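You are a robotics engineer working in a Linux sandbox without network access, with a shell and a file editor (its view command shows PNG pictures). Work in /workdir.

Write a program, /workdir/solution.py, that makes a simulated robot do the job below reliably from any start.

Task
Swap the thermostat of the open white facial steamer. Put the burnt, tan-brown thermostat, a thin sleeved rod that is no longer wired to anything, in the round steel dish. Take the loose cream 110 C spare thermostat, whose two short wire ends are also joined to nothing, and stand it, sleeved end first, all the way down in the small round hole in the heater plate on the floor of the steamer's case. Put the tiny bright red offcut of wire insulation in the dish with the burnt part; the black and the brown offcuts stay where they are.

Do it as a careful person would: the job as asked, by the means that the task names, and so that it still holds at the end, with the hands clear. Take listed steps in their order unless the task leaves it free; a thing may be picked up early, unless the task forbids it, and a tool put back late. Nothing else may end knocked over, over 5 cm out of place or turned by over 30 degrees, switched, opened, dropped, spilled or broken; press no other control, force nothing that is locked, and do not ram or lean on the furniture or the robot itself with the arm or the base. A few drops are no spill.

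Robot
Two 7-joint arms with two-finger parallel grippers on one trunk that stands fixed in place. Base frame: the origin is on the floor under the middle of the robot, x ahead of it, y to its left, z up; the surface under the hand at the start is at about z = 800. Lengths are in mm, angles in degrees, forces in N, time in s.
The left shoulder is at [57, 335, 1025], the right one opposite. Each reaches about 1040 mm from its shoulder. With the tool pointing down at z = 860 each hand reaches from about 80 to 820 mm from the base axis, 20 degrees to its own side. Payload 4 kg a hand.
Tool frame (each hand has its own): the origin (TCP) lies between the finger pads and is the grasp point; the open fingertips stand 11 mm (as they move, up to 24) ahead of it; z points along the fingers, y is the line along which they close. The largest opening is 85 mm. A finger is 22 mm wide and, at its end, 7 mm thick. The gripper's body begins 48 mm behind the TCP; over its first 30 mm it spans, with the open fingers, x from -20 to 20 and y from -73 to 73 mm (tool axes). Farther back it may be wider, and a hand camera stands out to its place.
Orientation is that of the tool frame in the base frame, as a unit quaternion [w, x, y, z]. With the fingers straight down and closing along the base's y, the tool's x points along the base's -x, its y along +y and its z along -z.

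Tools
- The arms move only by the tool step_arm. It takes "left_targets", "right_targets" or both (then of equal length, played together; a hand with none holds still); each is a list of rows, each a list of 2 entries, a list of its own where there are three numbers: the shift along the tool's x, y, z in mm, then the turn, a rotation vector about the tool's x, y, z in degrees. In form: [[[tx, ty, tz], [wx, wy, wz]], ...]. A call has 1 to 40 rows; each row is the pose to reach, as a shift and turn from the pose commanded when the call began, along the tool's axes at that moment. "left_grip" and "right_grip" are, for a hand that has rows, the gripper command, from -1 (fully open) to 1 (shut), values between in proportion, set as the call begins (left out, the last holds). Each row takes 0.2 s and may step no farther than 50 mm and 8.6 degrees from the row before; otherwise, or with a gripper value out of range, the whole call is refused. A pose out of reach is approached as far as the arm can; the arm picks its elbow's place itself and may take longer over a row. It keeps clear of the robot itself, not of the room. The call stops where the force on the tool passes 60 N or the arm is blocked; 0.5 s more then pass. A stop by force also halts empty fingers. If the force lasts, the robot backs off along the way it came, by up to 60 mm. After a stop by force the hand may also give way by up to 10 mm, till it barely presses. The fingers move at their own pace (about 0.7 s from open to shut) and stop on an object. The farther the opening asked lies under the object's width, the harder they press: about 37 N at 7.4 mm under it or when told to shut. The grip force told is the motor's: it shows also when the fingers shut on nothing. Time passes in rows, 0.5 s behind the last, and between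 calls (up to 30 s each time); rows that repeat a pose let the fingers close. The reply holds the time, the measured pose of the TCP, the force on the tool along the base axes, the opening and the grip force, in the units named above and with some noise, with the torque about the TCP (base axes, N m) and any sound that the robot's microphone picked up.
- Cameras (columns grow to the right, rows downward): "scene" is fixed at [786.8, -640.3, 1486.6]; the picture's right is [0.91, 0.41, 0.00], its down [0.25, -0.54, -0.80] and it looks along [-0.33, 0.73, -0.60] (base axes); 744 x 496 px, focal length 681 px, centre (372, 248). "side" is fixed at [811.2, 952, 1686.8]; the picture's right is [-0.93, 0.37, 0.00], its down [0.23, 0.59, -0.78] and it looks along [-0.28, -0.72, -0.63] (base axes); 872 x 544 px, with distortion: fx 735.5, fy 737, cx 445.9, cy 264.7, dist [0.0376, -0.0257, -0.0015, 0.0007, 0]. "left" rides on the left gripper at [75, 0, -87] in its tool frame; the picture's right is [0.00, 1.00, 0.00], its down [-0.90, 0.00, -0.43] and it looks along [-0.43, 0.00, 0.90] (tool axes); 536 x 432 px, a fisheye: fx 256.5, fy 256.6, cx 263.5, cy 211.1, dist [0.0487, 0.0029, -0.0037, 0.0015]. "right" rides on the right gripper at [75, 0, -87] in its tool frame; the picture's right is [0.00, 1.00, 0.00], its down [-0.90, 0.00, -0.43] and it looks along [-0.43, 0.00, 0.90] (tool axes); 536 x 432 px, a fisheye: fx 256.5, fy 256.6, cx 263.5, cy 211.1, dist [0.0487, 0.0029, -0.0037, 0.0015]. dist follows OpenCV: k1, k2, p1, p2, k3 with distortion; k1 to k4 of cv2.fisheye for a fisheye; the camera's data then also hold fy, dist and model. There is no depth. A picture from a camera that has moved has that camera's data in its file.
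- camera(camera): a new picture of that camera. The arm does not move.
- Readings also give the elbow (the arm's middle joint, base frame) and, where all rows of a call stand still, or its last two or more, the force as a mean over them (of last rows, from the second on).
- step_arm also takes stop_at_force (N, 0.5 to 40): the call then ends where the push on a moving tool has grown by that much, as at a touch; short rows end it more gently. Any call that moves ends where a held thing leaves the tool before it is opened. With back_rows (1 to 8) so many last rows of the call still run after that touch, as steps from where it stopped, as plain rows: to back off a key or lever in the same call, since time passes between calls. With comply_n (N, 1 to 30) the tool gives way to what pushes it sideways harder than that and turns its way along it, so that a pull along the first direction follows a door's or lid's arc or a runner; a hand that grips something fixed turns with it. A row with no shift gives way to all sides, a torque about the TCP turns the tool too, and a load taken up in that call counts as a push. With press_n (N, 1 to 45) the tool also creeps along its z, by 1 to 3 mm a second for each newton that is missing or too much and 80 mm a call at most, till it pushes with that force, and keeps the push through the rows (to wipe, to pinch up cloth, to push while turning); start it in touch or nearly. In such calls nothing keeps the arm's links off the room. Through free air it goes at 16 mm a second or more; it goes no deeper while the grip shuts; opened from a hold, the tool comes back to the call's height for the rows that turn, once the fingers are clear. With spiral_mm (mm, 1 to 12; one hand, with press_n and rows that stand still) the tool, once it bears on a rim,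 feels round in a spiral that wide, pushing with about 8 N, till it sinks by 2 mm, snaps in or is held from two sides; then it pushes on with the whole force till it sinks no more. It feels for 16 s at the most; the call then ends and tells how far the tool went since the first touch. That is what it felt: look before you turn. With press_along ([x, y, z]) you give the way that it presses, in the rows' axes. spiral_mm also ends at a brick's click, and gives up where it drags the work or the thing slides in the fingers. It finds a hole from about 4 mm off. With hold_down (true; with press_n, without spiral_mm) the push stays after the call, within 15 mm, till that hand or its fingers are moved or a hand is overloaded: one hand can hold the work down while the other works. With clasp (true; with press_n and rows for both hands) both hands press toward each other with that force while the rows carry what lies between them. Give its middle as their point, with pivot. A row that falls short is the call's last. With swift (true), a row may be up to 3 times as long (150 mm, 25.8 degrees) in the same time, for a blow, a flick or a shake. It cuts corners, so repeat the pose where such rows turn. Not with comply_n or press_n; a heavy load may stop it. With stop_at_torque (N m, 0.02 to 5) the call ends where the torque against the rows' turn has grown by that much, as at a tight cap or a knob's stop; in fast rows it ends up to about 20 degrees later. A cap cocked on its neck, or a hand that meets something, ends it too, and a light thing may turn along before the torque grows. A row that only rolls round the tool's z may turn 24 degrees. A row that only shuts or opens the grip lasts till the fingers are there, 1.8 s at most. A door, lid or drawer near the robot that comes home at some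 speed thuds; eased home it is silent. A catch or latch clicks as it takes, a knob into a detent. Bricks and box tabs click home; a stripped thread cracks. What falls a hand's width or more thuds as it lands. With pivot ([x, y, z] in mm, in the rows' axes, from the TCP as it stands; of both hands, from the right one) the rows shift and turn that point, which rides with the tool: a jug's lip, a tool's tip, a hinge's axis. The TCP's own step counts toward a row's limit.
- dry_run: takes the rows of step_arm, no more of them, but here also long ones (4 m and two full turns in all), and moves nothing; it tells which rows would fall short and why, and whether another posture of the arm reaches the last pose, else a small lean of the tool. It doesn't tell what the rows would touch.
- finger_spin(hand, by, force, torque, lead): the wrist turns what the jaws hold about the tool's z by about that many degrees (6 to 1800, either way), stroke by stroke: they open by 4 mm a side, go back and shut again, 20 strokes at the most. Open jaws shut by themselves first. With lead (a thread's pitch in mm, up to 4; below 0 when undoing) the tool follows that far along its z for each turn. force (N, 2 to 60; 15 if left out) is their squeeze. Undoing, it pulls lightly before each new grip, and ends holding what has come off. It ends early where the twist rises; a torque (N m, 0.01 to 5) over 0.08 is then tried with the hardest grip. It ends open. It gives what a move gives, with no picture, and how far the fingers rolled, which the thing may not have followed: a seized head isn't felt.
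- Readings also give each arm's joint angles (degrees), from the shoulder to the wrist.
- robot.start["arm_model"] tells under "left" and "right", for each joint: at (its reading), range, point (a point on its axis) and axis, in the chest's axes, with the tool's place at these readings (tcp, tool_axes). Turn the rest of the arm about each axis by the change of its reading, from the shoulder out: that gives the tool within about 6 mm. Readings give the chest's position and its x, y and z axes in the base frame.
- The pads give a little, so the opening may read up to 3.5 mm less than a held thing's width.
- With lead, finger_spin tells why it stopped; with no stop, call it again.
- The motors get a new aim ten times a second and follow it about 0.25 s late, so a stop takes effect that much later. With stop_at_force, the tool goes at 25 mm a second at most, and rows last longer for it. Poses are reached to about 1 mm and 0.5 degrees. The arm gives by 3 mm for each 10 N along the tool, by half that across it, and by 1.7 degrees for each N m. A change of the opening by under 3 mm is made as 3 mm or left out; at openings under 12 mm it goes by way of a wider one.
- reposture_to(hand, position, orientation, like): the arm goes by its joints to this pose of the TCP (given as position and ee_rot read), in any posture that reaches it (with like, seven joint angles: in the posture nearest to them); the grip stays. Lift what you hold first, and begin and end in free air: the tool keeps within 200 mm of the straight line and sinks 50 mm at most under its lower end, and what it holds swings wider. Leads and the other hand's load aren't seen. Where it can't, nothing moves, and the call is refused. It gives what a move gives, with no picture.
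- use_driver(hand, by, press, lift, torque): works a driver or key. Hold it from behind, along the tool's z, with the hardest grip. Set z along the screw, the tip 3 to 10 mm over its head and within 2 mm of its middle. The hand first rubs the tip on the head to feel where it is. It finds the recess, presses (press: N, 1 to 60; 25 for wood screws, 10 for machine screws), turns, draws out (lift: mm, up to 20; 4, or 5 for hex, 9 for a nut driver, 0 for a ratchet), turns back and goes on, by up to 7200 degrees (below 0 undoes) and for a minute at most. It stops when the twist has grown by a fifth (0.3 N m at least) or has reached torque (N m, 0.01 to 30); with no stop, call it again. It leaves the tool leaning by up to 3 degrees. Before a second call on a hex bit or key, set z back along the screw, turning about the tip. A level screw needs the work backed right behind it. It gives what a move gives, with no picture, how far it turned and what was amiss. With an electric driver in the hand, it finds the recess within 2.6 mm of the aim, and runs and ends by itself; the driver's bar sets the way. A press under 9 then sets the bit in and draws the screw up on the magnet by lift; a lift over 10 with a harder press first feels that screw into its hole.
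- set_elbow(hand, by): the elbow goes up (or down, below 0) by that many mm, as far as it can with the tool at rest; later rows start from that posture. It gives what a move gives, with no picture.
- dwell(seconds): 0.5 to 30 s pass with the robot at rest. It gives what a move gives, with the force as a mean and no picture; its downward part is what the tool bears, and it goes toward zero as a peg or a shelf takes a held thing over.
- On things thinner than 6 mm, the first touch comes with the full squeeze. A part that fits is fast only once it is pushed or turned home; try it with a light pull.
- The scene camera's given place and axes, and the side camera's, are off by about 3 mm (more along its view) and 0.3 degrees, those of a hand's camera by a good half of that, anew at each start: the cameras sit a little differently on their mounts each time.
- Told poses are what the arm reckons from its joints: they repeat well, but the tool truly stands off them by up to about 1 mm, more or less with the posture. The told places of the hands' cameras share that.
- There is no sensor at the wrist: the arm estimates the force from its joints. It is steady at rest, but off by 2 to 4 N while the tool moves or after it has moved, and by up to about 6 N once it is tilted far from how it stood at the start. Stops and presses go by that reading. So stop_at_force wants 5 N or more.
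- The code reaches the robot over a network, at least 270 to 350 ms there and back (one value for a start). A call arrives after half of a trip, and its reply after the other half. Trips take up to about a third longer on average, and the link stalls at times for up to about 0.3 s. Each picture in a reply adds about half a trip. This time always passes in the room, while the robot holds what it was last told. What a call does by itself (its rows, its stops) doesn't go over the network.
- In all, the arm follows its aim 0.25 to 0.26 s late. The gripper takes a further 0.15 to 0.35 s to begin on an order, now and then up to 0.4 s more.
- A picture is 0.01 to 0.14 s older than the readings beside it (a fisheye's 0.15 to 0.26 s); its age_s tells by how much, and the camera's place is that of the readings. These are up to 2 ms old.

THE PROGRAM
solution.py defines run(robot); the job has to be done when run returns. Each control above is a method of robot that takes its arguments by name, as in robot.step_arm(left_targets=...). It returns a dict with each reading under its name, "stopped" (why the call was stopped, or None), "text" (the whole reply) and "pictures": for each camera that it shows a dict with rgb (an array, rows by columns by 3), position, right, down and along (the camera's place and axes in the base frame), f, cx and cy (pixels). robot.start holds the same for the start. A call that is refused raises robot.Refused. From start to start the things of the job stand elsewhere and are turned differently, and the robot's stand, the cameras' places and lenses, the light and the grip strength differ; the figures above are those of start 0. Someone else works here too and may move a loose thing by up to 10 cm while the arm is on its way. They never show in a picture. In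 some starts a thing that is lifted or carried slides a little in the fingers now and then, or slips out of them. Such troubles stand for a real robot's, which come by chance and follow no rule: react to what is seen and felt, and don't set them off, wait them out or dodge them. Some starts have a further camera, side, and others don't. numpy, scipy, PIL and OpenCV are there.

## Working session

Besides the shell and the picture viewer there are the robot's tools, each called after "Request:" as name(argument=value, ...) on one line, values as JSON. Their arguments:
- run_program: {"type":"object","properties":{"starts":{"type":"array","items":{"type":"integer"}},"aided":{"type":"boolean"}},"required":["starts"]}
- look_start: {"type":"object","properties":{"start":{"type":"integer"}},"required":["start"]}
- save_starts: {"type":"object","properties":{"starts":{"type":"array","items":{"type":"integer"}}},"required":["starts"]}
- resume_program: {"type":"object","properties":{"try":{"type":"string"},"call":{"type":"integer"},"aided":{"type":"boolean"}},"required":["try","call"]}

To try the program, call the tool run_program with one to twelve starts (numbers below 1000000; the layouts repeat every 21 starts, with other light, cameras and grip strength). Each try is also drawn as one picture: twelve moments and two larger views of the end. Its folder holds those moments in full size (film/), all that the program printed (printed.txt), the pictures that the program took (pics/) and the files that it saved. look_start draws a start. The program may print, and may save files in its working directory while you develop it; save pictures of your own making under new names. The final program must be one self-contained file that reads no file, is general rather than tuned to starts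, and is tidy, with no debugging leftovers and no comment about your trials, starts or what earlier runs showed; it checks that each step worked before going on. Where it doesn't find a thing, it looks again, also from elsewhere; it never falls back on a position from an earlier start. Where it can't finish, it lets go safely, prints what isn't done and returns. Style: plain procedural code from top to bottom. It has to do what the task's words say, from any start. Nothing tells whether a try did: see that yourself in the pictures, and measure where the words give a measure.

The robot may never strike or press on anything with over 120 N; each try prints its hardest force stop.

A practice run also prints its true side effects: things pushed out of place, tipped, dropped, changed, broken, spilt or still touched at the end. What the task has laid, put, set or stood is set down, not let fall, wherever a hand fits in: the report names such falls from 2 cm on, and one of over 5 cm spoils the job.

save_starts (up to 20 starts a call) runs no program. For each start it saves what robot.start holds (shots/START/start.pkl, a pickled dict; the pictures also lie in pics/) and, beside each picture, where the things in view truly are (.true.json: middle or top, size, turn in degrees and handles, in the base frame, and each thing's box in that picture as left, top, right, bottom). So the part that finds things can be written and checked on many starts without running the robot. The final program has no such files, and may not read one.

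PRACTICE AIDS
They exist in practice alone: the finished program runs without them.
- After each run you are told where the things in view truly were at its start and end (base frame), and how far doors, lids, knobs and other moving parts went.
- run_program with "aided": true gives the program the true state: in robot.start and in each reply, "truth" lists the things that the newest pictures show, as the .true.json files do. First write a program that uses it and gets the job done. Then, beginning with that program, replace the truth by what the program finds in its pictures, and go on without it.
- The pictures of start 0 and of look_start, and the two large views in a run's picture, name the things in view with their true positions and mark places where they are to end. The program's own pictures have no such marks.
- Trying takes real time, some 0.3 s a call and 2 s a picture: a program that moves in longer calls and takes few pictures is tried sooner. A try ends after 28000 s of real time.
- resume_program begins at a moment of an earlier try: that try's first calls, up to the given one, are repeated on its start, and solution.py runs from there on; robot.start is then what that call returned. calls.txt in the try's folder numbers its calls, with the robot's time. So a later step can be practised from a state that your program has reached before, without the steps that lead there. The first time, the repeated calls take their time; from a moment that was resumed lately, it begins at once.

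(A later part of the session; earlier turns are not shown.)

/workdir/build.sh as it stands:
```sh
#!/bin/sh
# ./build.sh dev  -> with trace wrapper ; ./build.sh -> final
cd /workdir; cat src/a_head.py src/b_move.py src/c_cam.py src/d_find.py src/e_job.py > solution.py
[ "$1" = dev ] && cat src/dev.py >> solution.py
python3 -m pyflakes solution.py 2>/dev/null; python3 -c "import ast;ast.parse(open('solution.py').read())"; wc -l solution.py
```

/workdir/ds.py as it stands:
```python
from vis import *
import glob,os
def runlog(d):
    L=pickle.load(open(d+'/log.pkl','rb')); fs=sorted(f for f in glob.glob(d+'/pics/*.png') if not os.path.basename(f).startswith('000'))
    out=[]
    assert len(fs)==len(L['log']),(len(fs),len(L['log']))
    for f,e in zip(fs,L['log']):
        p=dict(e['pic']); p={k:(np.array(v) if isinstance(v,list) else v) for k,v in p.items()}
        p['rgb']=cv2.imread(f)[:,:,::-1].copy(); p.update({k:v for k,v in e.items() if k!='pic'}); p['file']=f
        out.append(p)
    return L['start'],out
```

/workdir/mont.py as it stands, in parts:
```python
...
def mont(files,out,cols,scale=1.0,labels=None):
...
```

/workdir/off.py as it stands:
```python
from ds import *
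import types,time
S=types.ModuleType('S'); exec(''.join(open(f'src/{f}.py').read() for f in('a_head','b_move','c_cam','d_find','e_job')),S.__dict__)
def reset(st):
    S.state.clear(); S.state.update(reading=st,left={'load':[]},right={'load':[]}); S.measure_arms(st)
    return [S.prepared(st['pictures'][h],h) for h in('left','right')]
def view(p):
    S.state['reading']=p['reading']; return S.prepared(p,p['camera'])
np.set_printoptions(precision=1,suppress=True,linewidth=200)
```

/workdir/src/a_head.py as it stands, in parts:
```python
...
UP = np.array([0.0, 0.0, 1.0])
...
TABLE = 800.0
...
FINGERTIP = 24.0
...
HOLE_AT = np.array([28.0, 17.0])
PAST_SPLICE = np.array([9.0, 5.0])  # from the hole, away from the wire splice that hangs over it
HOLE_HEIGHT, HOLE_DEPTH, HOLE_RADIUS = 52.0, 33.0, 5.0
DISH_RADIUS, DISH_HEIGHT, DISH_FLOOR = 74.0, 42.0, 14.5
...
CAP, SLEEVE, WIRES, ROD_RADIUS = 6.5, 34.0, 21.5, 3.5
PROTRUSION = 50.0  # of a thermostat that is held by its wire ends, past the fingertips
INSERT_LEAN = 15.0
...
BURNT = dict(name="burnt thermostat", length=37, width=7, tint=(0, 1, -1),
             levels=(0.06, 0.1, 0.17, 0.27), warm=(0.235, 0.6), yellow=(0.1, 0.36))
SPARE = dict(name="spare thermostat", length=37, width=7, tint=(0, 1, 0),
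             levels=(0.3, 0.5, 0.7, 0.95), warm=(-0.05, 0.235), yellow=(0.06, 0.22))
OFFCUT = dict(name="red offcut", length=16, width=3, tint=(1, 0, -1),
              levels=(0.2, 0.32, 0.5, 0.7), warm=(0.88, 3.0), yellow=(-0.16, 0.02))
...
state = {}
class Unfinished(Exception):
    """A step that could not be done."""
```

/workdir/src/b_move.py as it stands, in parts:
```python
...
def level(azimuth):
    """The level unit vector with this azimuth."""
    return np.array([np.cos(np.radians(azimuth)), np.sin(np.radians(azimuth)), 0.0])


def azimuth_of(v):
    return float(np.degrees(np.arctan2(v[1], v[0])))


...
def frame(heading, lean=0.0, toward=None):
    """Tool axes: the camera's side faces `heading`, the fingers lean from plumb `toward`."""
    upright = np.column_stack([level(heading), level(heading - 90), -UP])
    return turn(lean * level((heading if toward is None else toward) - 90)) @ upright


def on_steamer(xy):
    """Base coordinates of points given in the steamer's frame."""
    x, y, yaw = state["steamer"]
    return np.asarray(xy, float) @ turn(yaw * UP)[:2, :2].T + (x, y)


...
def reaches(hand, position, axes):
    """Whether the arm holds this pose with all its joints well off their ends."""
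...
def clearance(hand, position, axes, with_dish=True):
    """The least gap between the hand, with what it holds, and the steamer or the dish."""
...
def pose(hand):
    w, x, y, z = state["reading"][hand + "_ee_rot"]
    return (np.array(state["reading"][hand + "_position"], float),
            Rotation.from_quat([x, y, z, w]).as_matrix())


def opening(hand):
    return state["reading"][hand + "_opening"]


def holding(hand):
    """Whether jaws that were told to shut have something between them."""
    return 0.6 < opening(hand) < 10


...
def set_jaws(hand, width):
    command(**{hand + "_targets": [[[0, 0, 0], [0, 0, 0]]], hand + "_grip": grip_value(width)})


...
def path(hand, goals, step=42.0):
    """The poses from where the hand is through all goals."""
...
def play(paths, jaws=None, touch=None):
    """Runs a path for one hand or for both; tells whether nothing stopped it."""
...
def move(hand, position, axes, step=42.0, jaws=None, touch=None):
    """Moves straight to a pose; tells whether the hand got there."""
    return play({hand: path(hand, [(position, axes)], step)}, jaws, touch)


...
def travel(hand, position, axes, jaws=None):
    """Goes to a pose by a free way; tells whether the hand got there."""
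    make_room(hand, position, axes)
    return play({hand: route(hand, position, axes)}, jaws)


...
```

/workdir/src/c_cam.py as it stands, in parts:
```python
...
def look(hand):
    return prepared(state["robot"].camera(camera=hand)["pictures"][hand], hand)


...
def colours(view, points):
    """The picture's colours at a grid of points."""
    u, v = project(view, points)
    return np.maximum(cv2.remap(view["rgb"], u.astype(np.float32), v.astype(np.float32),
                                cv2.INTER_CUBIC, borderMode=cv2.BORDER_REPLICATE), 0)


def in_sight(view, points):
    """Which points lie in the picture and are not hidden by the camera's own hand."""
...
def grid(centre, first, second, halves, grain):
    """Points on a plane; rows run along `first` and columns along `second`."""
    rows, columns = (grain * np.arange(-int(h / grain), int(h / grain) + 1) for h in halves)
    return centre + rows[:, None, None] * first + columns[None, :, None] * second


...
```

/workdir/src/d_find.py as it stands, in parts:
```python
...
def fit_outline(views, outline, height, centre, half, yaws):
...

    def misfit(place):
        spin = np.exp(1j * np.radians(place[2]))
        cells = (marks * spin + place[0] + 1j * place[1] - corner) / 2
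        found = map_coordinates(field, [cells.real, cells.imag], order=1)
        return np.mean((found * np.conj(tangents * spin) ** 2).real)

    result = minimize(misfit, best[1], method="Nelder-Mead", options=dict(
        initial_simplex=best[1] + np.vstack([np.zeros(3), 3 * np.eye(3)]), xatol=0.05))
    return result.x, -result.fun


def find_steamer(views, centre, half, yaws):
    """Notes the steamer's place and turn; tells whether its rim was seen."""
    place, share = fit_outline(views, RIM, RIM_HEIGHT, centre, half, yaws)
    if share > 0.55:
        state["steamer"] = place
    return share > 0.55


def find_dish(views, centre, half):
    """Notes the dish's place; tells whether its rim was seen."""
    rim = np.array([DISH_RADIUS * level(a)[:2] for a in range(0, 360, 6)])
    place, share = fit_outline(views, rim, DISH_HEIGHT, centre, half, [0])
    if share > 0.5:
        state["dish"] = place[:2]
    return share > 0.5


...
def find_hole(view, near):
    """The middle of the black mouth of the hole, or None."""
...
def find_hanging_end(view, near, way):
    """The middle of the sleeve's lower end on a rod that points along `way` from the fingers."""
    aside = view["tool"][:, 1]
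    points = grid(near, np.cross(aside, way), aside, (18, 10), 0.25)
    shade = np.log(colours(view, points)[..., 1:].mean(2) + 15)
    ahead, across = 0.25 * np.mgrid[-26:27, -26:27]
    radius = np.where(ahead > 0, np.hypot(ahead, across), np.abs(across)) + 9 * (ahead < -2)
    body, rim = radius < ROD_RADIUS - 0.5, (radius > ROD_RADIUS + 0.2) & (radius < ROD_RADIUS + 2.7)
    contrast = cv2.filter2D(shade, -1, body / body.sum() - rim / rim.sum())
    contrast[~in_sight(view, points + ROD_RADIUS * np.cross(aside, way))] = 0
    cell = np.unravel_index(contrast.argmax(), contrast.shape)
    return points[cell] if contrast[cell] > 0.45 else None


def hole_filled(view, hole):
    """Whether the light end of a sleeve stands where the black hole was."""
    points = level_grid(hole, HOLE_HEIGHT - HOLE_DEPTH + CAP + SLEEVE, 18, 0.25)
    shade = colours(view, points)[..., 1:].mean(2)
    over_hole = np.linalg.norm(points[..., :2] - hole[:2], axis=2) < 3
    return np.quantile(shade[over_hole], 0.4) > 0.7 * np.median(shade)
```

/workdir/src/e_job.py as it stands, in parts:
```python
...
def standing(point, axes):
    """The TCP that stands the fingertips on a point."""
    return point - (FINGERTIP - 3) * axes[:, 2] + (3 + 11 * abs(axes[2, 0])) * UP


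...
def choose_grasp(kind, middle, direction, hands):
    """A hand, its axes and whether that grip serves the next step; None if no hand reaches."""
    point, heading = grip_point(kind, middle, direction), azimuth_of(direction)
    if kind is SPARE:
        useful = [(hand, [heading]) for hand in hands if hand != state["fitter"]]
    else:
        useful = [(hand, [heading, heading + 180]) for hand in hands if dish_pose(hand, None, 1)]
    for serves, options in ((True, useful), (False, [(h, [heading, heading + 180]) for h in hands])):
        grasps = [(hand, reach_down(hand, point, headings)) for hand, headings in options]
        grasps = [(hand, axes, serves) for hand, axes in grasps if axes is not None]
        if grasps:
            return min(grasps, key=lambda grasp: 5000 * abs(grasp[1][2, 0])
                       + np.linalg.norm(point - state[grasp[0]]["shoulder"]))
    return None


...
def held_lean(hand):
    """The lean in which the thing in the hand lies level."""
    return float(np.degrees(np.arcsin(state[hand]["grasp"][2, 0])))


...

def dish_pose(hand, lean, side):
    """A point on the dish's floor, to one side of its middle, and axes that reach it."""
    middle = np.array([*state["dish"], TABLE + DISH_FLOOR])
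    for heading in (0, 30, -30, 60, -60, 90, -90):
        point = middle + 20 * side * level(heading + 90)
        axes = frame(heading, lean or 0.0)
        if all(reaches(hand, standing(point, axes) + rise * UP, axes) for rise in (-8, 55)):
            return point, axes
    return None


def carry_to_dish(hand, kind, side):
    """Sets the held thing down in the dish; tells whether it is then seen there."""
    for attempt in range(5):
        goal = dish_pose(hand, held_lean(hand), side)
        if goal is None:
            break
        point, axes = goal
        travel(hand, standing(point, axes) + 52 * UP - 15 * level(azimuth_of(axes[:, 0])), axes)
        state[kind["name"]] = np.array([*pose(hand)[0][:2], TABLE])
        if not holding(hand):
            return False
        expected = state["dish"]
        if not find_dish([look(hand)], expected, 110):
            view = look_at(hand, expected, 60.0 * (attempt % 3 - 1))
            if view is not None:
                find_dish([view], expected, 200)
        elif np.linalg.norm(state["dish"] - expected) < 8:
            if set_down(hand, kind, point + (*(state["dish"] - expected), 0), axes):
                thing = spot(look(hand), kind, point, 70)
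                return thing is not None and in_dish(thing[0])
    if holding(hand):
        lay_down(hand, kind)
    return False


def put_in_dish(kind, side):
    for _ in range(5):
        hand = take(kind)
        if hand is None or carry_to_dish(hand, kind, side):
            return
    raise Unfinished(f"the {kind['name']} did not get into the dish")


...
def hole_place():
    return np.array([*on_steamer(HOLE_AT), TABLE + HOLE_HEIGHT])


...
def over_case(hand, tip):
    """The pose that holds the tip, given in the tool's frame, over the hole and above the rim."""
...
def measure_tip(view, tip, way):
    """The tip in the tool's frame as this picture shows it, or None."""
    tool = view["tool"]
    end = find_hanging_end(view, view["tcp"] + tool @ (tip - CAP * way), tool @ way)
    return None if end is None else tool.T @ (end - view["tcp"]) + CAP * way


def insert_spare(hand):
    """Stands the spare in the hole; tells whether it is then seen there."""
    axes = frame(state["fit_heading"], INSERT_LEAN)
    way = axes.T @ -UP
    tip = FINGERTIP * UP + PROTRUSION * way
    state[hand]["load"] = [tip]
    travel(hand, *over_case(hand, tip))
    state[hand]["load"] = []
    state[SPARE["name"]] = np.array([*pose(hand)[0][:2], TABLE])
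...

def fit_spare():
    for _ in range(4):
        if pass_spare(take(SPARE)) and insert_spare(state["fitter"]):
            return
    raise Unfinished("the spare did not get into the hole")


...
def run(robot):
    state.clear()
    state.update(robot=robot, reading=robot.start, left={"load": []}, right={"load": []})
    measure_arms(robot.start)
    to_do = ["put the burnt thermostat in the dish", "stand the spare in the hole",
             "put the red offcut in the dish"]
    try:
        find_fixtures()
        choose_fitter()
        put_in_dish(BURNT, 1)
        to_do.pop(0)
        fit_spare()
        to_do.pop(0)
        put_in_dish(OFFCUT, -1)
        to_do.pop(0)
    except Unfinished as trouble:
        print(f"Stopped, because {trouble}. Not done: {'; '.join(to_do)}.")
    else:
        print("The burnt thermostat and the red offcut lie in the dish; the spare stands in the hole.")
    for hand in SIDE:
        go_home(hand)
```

Request:
run_program(starts=[1,2], aided=true)

```text
start 1: the program ran to its end; ended at 169 s after 83 calls; force stops 0; side effects: none; picture: runs/011_start1/film.png
truly, at the start (base frame, mm): burnt thermostat middle [769.0, 220.0, 809.0], turned -90.0 degrees; steel parts dish middle [356.0, 29.0, 821.0], turned 142.0 degrees; spare thermostat middle [480.0, -181.0, 804.0], turned 0.0 degrees; heater hole top [723.0, -40.0, 819.0], turned -90.0 degrees; heat knob middle [595.0, -74.0, 889.0], turned to 35.0 degrees (shut -35.0, open 35.0); white switch lead middle [655.0, 13.0, 900.0]; steamer power switch middle [592.0, -19.0, 884.0], turned to -25.0 degrees (shut -25.0, open 25.0); white lamp lead middle [669.0, 26.0, 881.0]; insulating tape middle [700.0, 285.0, 814.0], turned 50.0 degrees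; steamer cord middle [593.0, 441.0, 807.0]; brown wire middle [669.0, 5.0, 851.0]; blue wire middle [711.0, 14.0, 871.0]; red wire middle [696.0, -10.0, 884.0]; blackened fuse middle [670.0, 420.0, 803.0], turned -11.0 degrees; insulating tape middle [755.0, 145.0, 814.0], turned -70.0 degrees; wired thermostat middle [646.0, -82.0, 844.0], turned 177.0 degrees
truly, at the end (base frame, mm): burnt thermostat middle [350.0, 47.0, 818.0], turned -90.0 degrees; steel parts dish middle [356.0, 29.0, 821.0], turned 142.0 degrees; spare thermostat middle [724.0, -40.0, 850.0], turned 10.0 degrees; heater hole top [724.0, -40.0, 819.0], turned -90.0 degrees; steamer cord middle [593.0, 441.0, 807.0]; pliers middle [609.0, -568.0, 808.0], turned -15.0 degrees; fuse test button middle [644.0, 630.0, 831.0], slid to -0.0 (shut 0.0, open 2.0); insulation offcut middle [645.0, -445.0, 802.0], turned 110.0 degrees; blackened fuse middle [670.0, 420.0, 803.0], turned -11.0 degrees; fuse tester middle [680.0, 630.0, 818.0], turned -90.0 degrees; steam nozzle middle [695.0, -300.0, 870.0], turned to 0.0 degrees (shut 0.0, open 90.0); insulating tape middle [715.0, -660.0, 809.0], turned -20.0 degrees; steamer plug middle [786.0, 485.0, 818.0], turned -90.0 degrees; insulating tape middle [700.0, 285.0, 814.0], turned 50.0 degrees
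truly, parts that move: heat knob turns from -35 (shut) to 35 (open) degrees: 35 at the start, 35 to 35 on the way, 35 at the end; steamer power switch turns from -25 (shut) to 25 (open) degrees: -25 at the start, -25 to -25 on the way, -25 at the end; steam nozzle turns from 0 (shut) to 90 (open) degrees: -0 at the start, -0 to -0 on the way, 0 at the end; arm set screw turns from 0 (shut) to 540 (open) degrees: 0 at the start, 0 to 0 on the way, 0 at the end; rear strap screw turns from 0 (shut) to 540 (open) degrees: 0 at the start, 0 to 0 on the way, 0 at the end; corner plate screw turns from 0 (shut) to 540 (open) degrees: 0 at the start, 0 to 0 on the way, 0 at the end; nose plate screw turns from 0 (shut) to 540 (open) degrees: 0 at the start, 0 to 0 on the way, 0 at the end; fuse test button slides from 0 (shut) to 2 (open) mm: -0 at the start, -0 to -0 on the way, -0 at the end
depth -0.3201427642039789
depth -0.21599672782792823
depth 31.29118177063117
The burnt thermostat and the red offcut lie in the dish; the spare stands in the hole.

start 2: the program ran to its end; ended at 148 s after 72 calls; force stops 0; side effects: none; picture: runs/011_start2/film.png
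truly, at the start (base frame, mm): burnt thermostat middle [769.0, 220.0, 809.0], turned -90.0 degrees; steel parts dish middle [408.0, 319.0, 821.0], turned 15.0 degrees; spare thermostat middle [480.0, -181.0, 804.0], turned 0.0 degrees; heater hole top [723.0, -40.0, 819.0], turned -90.0 degrees; insulation offcut middle [500.0, -50.0, 802.0], turned -90.0 degrees; heat knob middle [595.0, -74.0, 889.0], turned to 35.0 degrees (shut -35.0, open 35.0); steamer power switch middle [592.0, -19.0, 884.0], turned to -25.0 degrees (shut -25.0, open 25.0); white switch lead middle [655.0, 13.0, 900.0]; arm set screw middle [691.0, -92.0, 886.0], turned to 0.0 degrees (shut 0.0, open 540.0); wired thermostat middle [646.0, -82.0, 844.0], turned 177.0 degrees; thermostat lead middle [664.0, -54.0, 861.0]; thermostat lead middle [649.0, -30.0, 842.0]; red wire splice middle [705.0, -48.0, 882.0], turned 106.0 degrees; red wire middle [696.0, -10.0, 884.0]; brown wire splice middle [669.0, -35.0, 842.0], turned 16.0 degrees; facial steamer middle [695.0, -58.0, 875.0], turned -90.0 degrees
truly, at the end (base frame, mm): burnt thermostat middle [402.0, 338.0, 818.0], turned -90.0 degrees; steel parts dish middle [408.0, 319.0, 821.0], turned 15.0 degrees; spare thermostat middle [723.0, -40.0, 850.0], turned 10.0 degrees; heater hole top [723.0, -40.0, 819.0], turned -90.0 degrees; insulation offcut middle [410.0, 300.0, 816.0], turned 90.0 degrees; steamer cord middle [593.0, 441.0, 807.0]; pliers middle [609.0, -568.0, 808.0], turned -15.0 degrees; fuse test button middle [644.0, 630.0, 831.0], slid to -0.0 (shut 0.0, open 2.0); insulation offcut middle [645.0, -445.0, 802.0], turned 110.0 degrees; blackened fuse middle [670.0, 420.0, 803.0], turned -11.0 degrees; fuse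 tester middle [680.0, 630.0, 818.0], turned -90.0 degrees; steam nozzle middle [695.0, -300.0, 870.0], turned to 0.0 degrees (shut 0.0, open 90.0); insulating tape middle [715.0, -660.0, 809.0], turned -20.0 degrees; steamer plug middle [786.0, 485.0, 818.0], turned -90.0 degrees; insulating tape middle [700.0, 285.0, 814.0], turned 50.0 degrees; insulation offcut middle [765.0, 390.0, 802.0], turned 75.0 degrees
truly, parts that move: heat knob turns from -35 (shut) to 35 (open) degrees: 35 at the start, 35 to 35 on the way, 35 at the end; steamer power switch turns from -25 (shut) to 25 (open) degrees: -25 at the start, -25 to -25 on the way, -25 at the end; arm set screw turns from 0 (shut) to 540 (open) degrees: 0 at the start, 0 to 0 on the way, 0 at the end; steam nozzle turns from 0 (shut) to 90 (open) degrees: -0 at the start, -0 to -0 on the way, 0 at the end; rear strap screw turns from 0 (shut) to 540 (open) degrees: 0 at the start, 0 to 0 on the way, 0 at the end; fuse test button slides from 0 (shut) to 2 (open) mm: -0 at the start, -0 to -0 on the way, -0 at the end
depth 34.88395062982249
The burnt thermostat and the red offcut lie in the dish; the spare stands in the hole.
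```

```bash
cd /workdir && sed -n '/pass_spare/,$p' runs/011_start1/trace.txt | cut -c1-190 | head -100; grep -A25 "pass_spare right\|> pass_spare" runs/011_start2/trace.txt | cut -c1-170
```

```text
[29] t=58.3 travel<pass_spare<fit_spare L[439.9, -54.1, 923.7] o=6.7 Fz=-0.6 
[30] t=61.0 pass_spare<fit_spare R[434.4, -196.4, 1036.5] o=23.9 Fz=2.2 
[31] t=62.4 move<pass_spare<fit_spare R[433.0, -140.1, 980.4] o=23.9 Fz=0.9 
[32] cam#8 left look<pass_spare<fit_spare
    TRUTH in left spare thermostat [17.1, -0.2, 20.7] 0.0 45
    > sleeve_end = [439.6, -87.5, 927.5]
[33] t=65.7 move<pass_spare<fit_spare R[433.3, -110.9, 950.1] o=23.9 Fz=1.0 
[34] t=67.1 set_jaws<pass_spare<fit_spare R[433.4, -111.2, 950.0] o=1.3 Fz=0.7 
[35] t=68.7 set_jaws<pass_spare<fit_spare L[439.9, -54.2, 923.8] o=23.9 Fz=-1.5 
[36] t=70.0 move<shift<pass_spare L[440.4, -22.3, 934.2] o=23.9 Fz=-1.2 
[37] t=71.6 move<shift<pass_spare L[439.5, 65.6, 987.2] o=23.9 Fz=-1.1 
[38] t=76.2 go_home<pass_spare<fit_spare L[470.2, 500.7, 1060.1] o=23.9 Fz=-0.8 
    > pass_spare left = True
[39] t=79.7 travel<insert_spare<fit_spare R[717.6, -44.5, 1038.9] o=1.3 Fz=2.3 
[40] cam#9 right look<insert_spare<fit_spare
    TRUTH in right spare thermostat [-6.3, 1.5, 43.8] 10.0 0
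    > measure_tip = [-10.5, 0.7, 72.9]
[41] t=83.9 move<insert_spare<fit_spare R[711.8, -43.1, 974.2] o=1.3 Fz=2.0 
[42] cam#10 right look<insert_spare<fit_spare
    TRUTH in right spare thermostat [-6.5, 0.9, 44.0] 10.0 0
    > find_hole = [725.4, -39.2, 852.0]
    > measure_tip = [-8.4, 1.8, 73.5]
[43] t=88.0 insert_spare<fit_spare R[714.1, -38.8, 930.7] o=1.3 Fz=1.7 
[44] t=89.2 move<insert_spare<fit_spare R[714.3, -39.2, 930.4] o=1.3 Fz=1.8 
[45] t=91.8 move<insert_spare<fit_spare R[714.1, -39.4, 925.5] o=1.3 Fz=3.4 ['TOUCH']
[46] t=93.8 move<insert_spare<fit_spare R[714.0, -39.5, 973.5] o=1.3 Fz=3.3 
[47] t=95.0 move<insert_spare<fit_spare R[712.7, -40.0, 972.5] o=1.3 Fz=2.1 
[48] cam#11 right look<insert_spare<fit_spare
    TRUTH in right spare thermostat [-6.4, 1.0, 43.3] 10.0 0
    > find_hole = [725.4, -39.2, 852.0]
    > measure_tip = [-10.3, 4.5, 73.0]
[49] t=99.1 insert_spare<fit_spare R[715.8, -35.7, 931.4] o=1.3 Fz=1.0 
[50] t=100.3 move<insert_spare<fit_spare R[715.6, -37.2, 930.5] o=1.3 Fz=2.0 
[51] t=102.7 move<insert_spare<fit_spare R[715.4, -37.1, 925.4] o=1.3 Fz=2.7 ['TOUCH']
[52] t=104.8 move<insert_spare<fit_spare R[715.9, -37.0, 973.4] o=1.3 Fz=2.8 
[53] t=106.0 move<insert_spare<fit_spare R[713.5, -36.3, 972.8] o=1.3 Fz=2.7 
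[54] cam#12 right look<insert_spare<fit_spare
    TRUTH in right spare thermostat [-6.9, 1.5, 43.5] 10.0 1
    > find_hole = [725.6, -39.2, 852.0]
    > measure_tip = [-12.2, 0.5, 72.5]
[55] t=110.1 insert_spare<fit_spare R[721.4, -39.9, 931.0] o=1.3 Fz=0.7 
[56] t=111.3 move<insert_spare<fit_spare R[720.4, -40.3, 930.5] o=1.3 Fz=1.3 
[57] t=115.1 move<insert_spare<fit_spare R[720.3, -39.8, 909.2] o=1.3 Fz=2.5 
    TRUTH moved red wire splice [705.0, -50.0, 881.0] [709.0, -50.0, 875.0]
[58] t=118.9 move<insert_spare<fit_spare R[720.4, -39.9, 893.9] o=1.3 Fz=2.5 ['TOUCH']
    TRUTH moved red wire splice [709.0, -50.0, 875.0] [710.0, -54.0, 873.0]
[59] t=120.3 set_jaws<insert_spare<fit_spare R[720.6, -39.8, 894.0] o=12.0 Fz=1.9 
    TRUTH moved red wire splice [710.0, -54.0, 873.0] [709.0, -49.0, 882.0]
[60] t=122.9 move<insert_spare<fit_spare R[720.1, -40.2, 955.1] o=12.0 Fz=1.7 
[61] t=124.1 move<insert_spare<fit_spare R[714.2, -36.5, 972.7] o=12.0 Fz=1.9 
[62] cam#13 right look<insert_spare<fit_spare
    > hole_filled = True
[63] t=126.0 move<insert_spare<fit_spare R[715.9, -42.7, 1040.8] o=12.0 Fz=3.8 
    > insert_spare right = True
[64] t=129.6 travel<look_at<inspect R[406.9, -109.9, 974.2] o=23.9 Fz=1.4 
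[65] cam#14 right look<look_at<inspect
    > fit_outline = ([359.5, 27.7, 4.8],0.7)
    > spot red offcut = ([501.2, -49.9, 803.5],[-1.0, -0.0, 0.0])
[66] t=133.4 travel<take<put_in_dish R[463.1, -76.3, 926.0] o=23.9 Fz=3.0 
[67] t=136.4 travel<take<put_in_dish R[509.3, -49.6, 885.6] o=23.9 Fz=0.7 
[68] cam#15 right look<take<put_in_dish
    > spot red offcut = ([500.7, -49.2, 803.5],[-1.0, 0.0, 0.0])
[69] t=139.9 move<lower<pinch R[500.1, -50.2, 838.2] o=23.9 Fz=1.7 
[70] t=142.8 move<lower<pinch R[501.0, -49.3, 824.4] o=23.9 Fz=1.0 ['TOUCH']
    > lower right = True
[71] t=144.2 pinch<take<put_in_dish R[500.9, -49.1, 824.3] o=23.9 Fz=8.2 
[72] t=146.5 pinch<take<put_in_dish R[502.0, -46.9, 824.8] o=2.7 Fz=8.7 
[73] t=147.9 move<lift<pinch R[501.1, -48.7, 881.5] o=2.7 Fz=1.6 
    > pinch right red offcut = True
[74] t=151.3 travel<carry_to_dish<put_in_dish R[422.6, -20.6, 887.7] o=2.7 Fz=2.1 
[75] t=154.7 travel<carry_to_dish<put_in_dish R[344.8, 7.9, 890.7] o=2.7 Fz=2.8 
[76] cam#16 right look<carry_to_dish<put_in_dish
    TRUTH in right insulation offcut [1.3, 0.8, 23.7] 89.0 91
    > fit_outline = ([357.1, 28.1, 1.7],0.59)
[77] t=158.1 move<lower<set_down R[357.2, 8.2, 850.5] o=2.7 Fz=2.5 
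[78] t=160.7 move<lower<set_down R[357.2, 8.4, 839.8] o=2.7 Fz=2.0 ['TOUCH']
    > lower right = True
[79] t=162.1 set_jaws<set_down<carry_to_dish R[357.2, 8.4, 839.7] o=23.9 Fz=1.2 
[80] t=163.5 move<lift<set_down R[357.0, 7.9, 886.3] o=23.9 Fz=1.2 
[81] cam#17 right look<carry_to_dish<put_in_dish
    > spot red offcut = ([358.9, 7.7, 816.0],[-1.0, -0.0, 0.0])
    > carry_to_dish right red offcut = True
[82] t=165.2 go_home L[470.2, 500.3, 1060.0] o=23.9 Fz=0.7 
[83] t=169.1 go_home R[468.6, -500.5, 1061.1] o=23.9 Fz=2.7 
    > pass_spare left = True
[39] t=78.4 travel<insert_spare<fit_spare R[718.6, -35.8, 1040.6] o=1.3 Fz=-0.4 
[40] cam#9 right look<insert_spare<fit_spare
    TRUTH in right spare thermostat [-3.2, 0.7, 41.1] 10.0 1
    > measure_tip = [-11.2, 0.5, 72.8]
[41] t=82.6 move<insert_spare<fit_spare R[714.4, -35.8, 973.1] o=1.3 Fz=0.8 
[42] cam#10 right look<insert_spare<fit_spare
    TRUTH in right spare thermostat [-3.2, 0.5, 40.7] 10.0 0
    > find_hole = [724.5, -40.0, 852.0]
    > measure_tip = [-11.3, 1.0, 72.8]
[43] t=86.5 insert_spare<fit_spare R[715.9, -40.1, 931.2] o=1.3 Fz=0.2 
[44] t=87.7 move<insert_spare<fit_spare R[716.8, -40.7, 929.8] o=1.3 Fz=0.4 
[45] t=91.5 move<insert_spare<fit_spare R[717.4, -40.4, 907.5] o=1.3 Fz=-0.4 
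    TRUTH moved red wire splice [705.0, -48.0, 881.0] [716.0, -53.0, 869.0]
[46] t=95.1 move<insert_spare<fit_spare R[715.8, -41.1, 890.3] o=1.3 Fz=2.7 
    TRUTH moved red wire splice [716.0, -53.0, 869.0] [715.0, -59.0, 868.0]
[47] t=96.8 set_jaws<insert_spare<fit_spare R[716.4, -41.4, 888.4] o=12.0 Fz=1.2 
    TRUTH moved red wire splice [715.0, -59.0, 868.0] [710.0, -48.0, 882.0]
[48] t=99.7 move<insert_spare<fit_spare R[715.9, -39.9, 955.0] o=12.0 Fz=-0.3 
[49] t=100.9 move<insert_spare<fit_spare R[713.9, -35.5, 973.3] o=12.0 Fz=0.6 
[50] cam#11 right look<insert_spare<fit_spare
    > hole_filled = True
[51] t=102.7 move<insert_spare<fit_spare R[716.2, -35.2, 1039.5] o=12.0 Fz=1.3 
    > insert_spare right = True
[52] t=106.3 travel<look_at<inspect R[405.1, -107.6, 974.7] o=24.0 Fz=0.7 
[53] cam#12 right look<look_at<inspect
```

```bash
cd /workdir && cat > t5.py <<'EOF'
from off import *
import sys
ims=[];lab=[]
for d in sys.argv[1:]:
  st,L=runlog('runs/'+d); reset(st)
  for i,p in enumerate(L):
    if 'insert_spare' in p['tag'] and p['reading'][p['camera']+'_opening']<5:
        v=view(p); way=v['tool']@[-np.sin(np.radians(15)),0,np.cos(np.radians(15))]; near=v['tcp']+v['tool'][:,2]*24+43.5*way
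        aside=v['tool'][:,1]; P=S.grid(near,np.cross(aside,way),aside,(22,16),0.2)
        im=bgr(np.clip(S.colours(v,P),0,255),.6).copy()
        e=S.find_hanging_end(v,near,way)
        if e is not None:
            r,c=np.unravel_index(np.linalg.norm(P-e,axis=2).argmin(),P.shape[:2]); cv2.circle(im,(int(c),int(r)),17,(0,0,255),1)
        ims.append(im[::-1]); lab.append(d[-6:].replace('start','').replace('tart','')+' #%d'%i)
mont(ims,'v/a.png',min(len(ims),10),1.2,lab)
EOF
python3 t5.py 011_start1 011_start2
```

```text
(no output)
```

View /workdir/v/a.png

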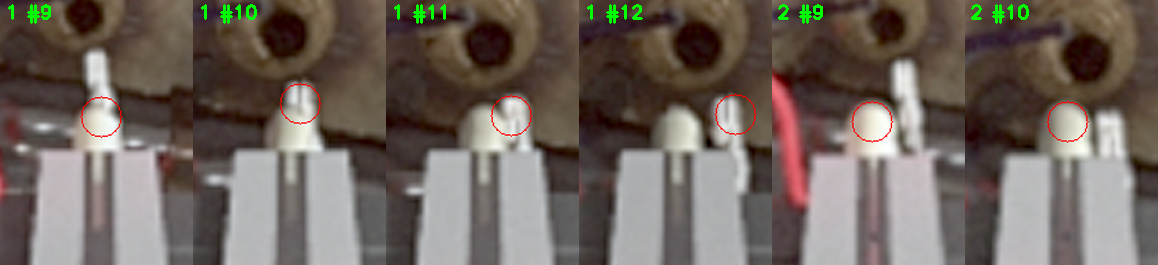

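```bash
cd /workdir && python3 - <<'EOF'
s=open('src/d_find.py').read()
s=s.replace("points = grid(near, np.cross(aside, way), aside, (18, 10), 0.25)","points = grid(near, np.cross(aside, way), aside, (22, 10), 0.25)")
s=s.replace('''    contrast[~in_sight(view, points + ROD_RADIUS * np.cross(aside, way))] = 0
''','''    contrast[~in_sight(view, points + ROD_RADIUS * np.cross(aside, way))
             | (np.abs((points - view["tcp"]) @ aside) > 3.5)] = 0
''')
s=s.replace('''    def misfit(place):
        spin = np.exp(1j * np.radians(place[2]))
        cells = (marks * spin + place[0] + 1j * place[1] - corner) / 2
        found = map_coordinates(field, [cells.real, cells.imag], order=1)
        return np.mean((found * np.conj(tangents * spin) ** 2).real)

    result = minimize(misfit, best[1], method="Nelder-Mead", options=dict(
        initial_simplex=best[1] + np.vstack([np.zeros(3), 3 * np.eye(3)]), xatol=0.05))
    return result.x, -result.fun
''','''    def misfits(place):
        spin = np.exp(1j * np.radians(place[2]))
        cells = (marks * spin + place[0] + 1j * place[1] - corner) / 2
        found = map_coordinates(field, [cells.real, cells.imag], order=1)
        return (found * np.conj(tangents * spin) ** 2).real

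    place = minimize(lambda p: misfits(p).mean(), best[1], method="Nelder-Mead", options=dict(
        initial_simplex=best[1] + np.vstack([np.zeros(3), 3 * np.eye(3)]), xatol=0.05)).x
    return place, -misfits(place).sum() / max(np.count_nonzero(misfits(place)), 0.7 * len(marks))
''')
s=s.replace("share > 0.5:","share > 0.58:").replace("return share > 0.5\n","return share > 0.58\n")
open('src/d_find.py','w').write(s)

e=open('src/e_job.py').read()
a=e.index('def dish_pose'); b=e.index('def carry_to_dish')
e=e[:a]+'''def dish_pose(hand, lean):
    """A point on the dish's floor, clear of what lies there, and axes that reach it."""
    middle = np.array([*state["dish"], TABLE + DISH_FLOOR])
    now = azimuth_of(pose(hand)[1][:, 0])
    for turned in sorted(range(-165, 181, 15), key=abs):
        point = middle + 20 * state.get("free side", level(now + turned + 90))
        axes = frame(now + turned, lean)
        if all(reaches(hand, standing(point, axes) + rise * UP, axes) for rise in (-8, 55)) \\
                and clearance(hand, standing(point, axes), axes, with_dish=False) > 15:
            return point, axes
    return None


'''+e[b:]
e=e.replace("dish_pose(hand, None, 1)","dish_pose(hand, 0)").replace("dish_pose(hand, held_lean(hand), side)","dish_pose(hand, held_lean(hand))")
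e=e.replace("carry_to_dish(hand, kind, side)","carry_to_dish(hand, kind)").replace("def put_in_dish(kind, side)","def put_in_dish(kind)").replace("put_in_dish(BURNT, 1)","put_in_dish(BURNT)").replace("put_in_dish(OFFCUT, -1)","put_in_dish(OFFCUT)")
e=e.replace('''        if hand is None or carry_to_dish(hand, kind):
''','''        if hand is None or carry_to_dish(hand, kind):
            state["free side"] = level(azimuth_of(state["dish"] - state[kind["name"]][:2]))
''')
e=e.replace("52 * UP - 15 * level","52 * UP - 25 * level")
a=e.index('def insert_spare'); b=e.index('def fit_spare')
e=e[:a]+'''def sight_hole(hand, axes, tip):
    """The hole, and the tip in the tool's frame, once two pictures agree on the tip; else None."""
    last = None
    for offset in ((-1, 9), (3, 14), (-4, 12), (8, 13)):
        move(hand, np.array([*on_steamer(HOLE_AT + offset), TABLE + HOLE_HEIGHT + 48]) - axes @ tip,
             axes, step=10, touch=10)
        view = look(hand)
        hole, seen = find_hole(view, hole_place()), measure_tip(view, tip, axes.T @ -UP)
        if all(each is not None for each in (hole, seen, last)) and np.linalg.norm(seen - last) < 1.2:
            return hole, (seen + last) / 2
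        last = seen
    return None


def insert_spare(hand):
    """Stands the spare in the hole; tells whether it is then seen there."""
    axes = frame(state["fit_heading"], INSERT_LEAN)
    tip = FINGERTIP * UP + PROTRUSION * (axes.T @ -UP)
    state[hand]["load"] = [tip]
    travel(hand, *over_case(hand, tip))
    state[hand]["load"] = []
    state[SPARE["name"]] = np.array([*pose(hand)[0][:2], TABLE])
    if not holding(hand):
        return False
    if measure_tip(look(hand), tip, axes.T @ -UP) is None:
        raise Unfinished("the spare is askew in the fingers")
    aside = np.array([*(on_steamer(PAST_SPLICE) - on_steamer((0, 0))), 0])
    for nudge in [np.zeros(3)] * 2 + [1.8 * level(a) for a in range(0, 360, 72)]:
        sighted = sight_hole(hand, axes, tip)
        if sighted is None:
            break
        (hole, tip), aim = sighted, pose(hand)[0]
        mouth = hole + nudge - axes @ tip
        beside = [(mouth + aside + 42 * UP, axes), (mouth + aside + 12 * UP, axes)]
        if play({hand: path(hand, beside + [(mouth + 6 * UP, axes)], 5)}, touch=8):
            move(hand, mouth + 5 * UP, axes)
            move(hand, mouth - (HOLE_DEPTH + 5) * UP, axes, step=1.5, touch=6)
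        depth = mouth[2] - pose(hand)[0][2]
        print('depth', round(depth,1))
        if depth > HOLE_DEPTH - 8:
            set_jaws(hand, 12)
            move(hand, mouth + 30 * UP, axes, step=8)
            move(hand, aim, axes)
            filled = hole_filled(look(hand), hole)
            move(hand, *over_case(hand, tip))
            return filled
        move(hand, np.array([*pose(hand)[0][:2], aim[2]]), axes, step=10)
    move(hand, *over_case(hand, tip))
    raise Unfinished("the spare does not go into the hole")


'''+e[b:]
open('src/e_job.py','w').write(e)
EOF
./build.sh dev
```

```text
1087 solution.py
```

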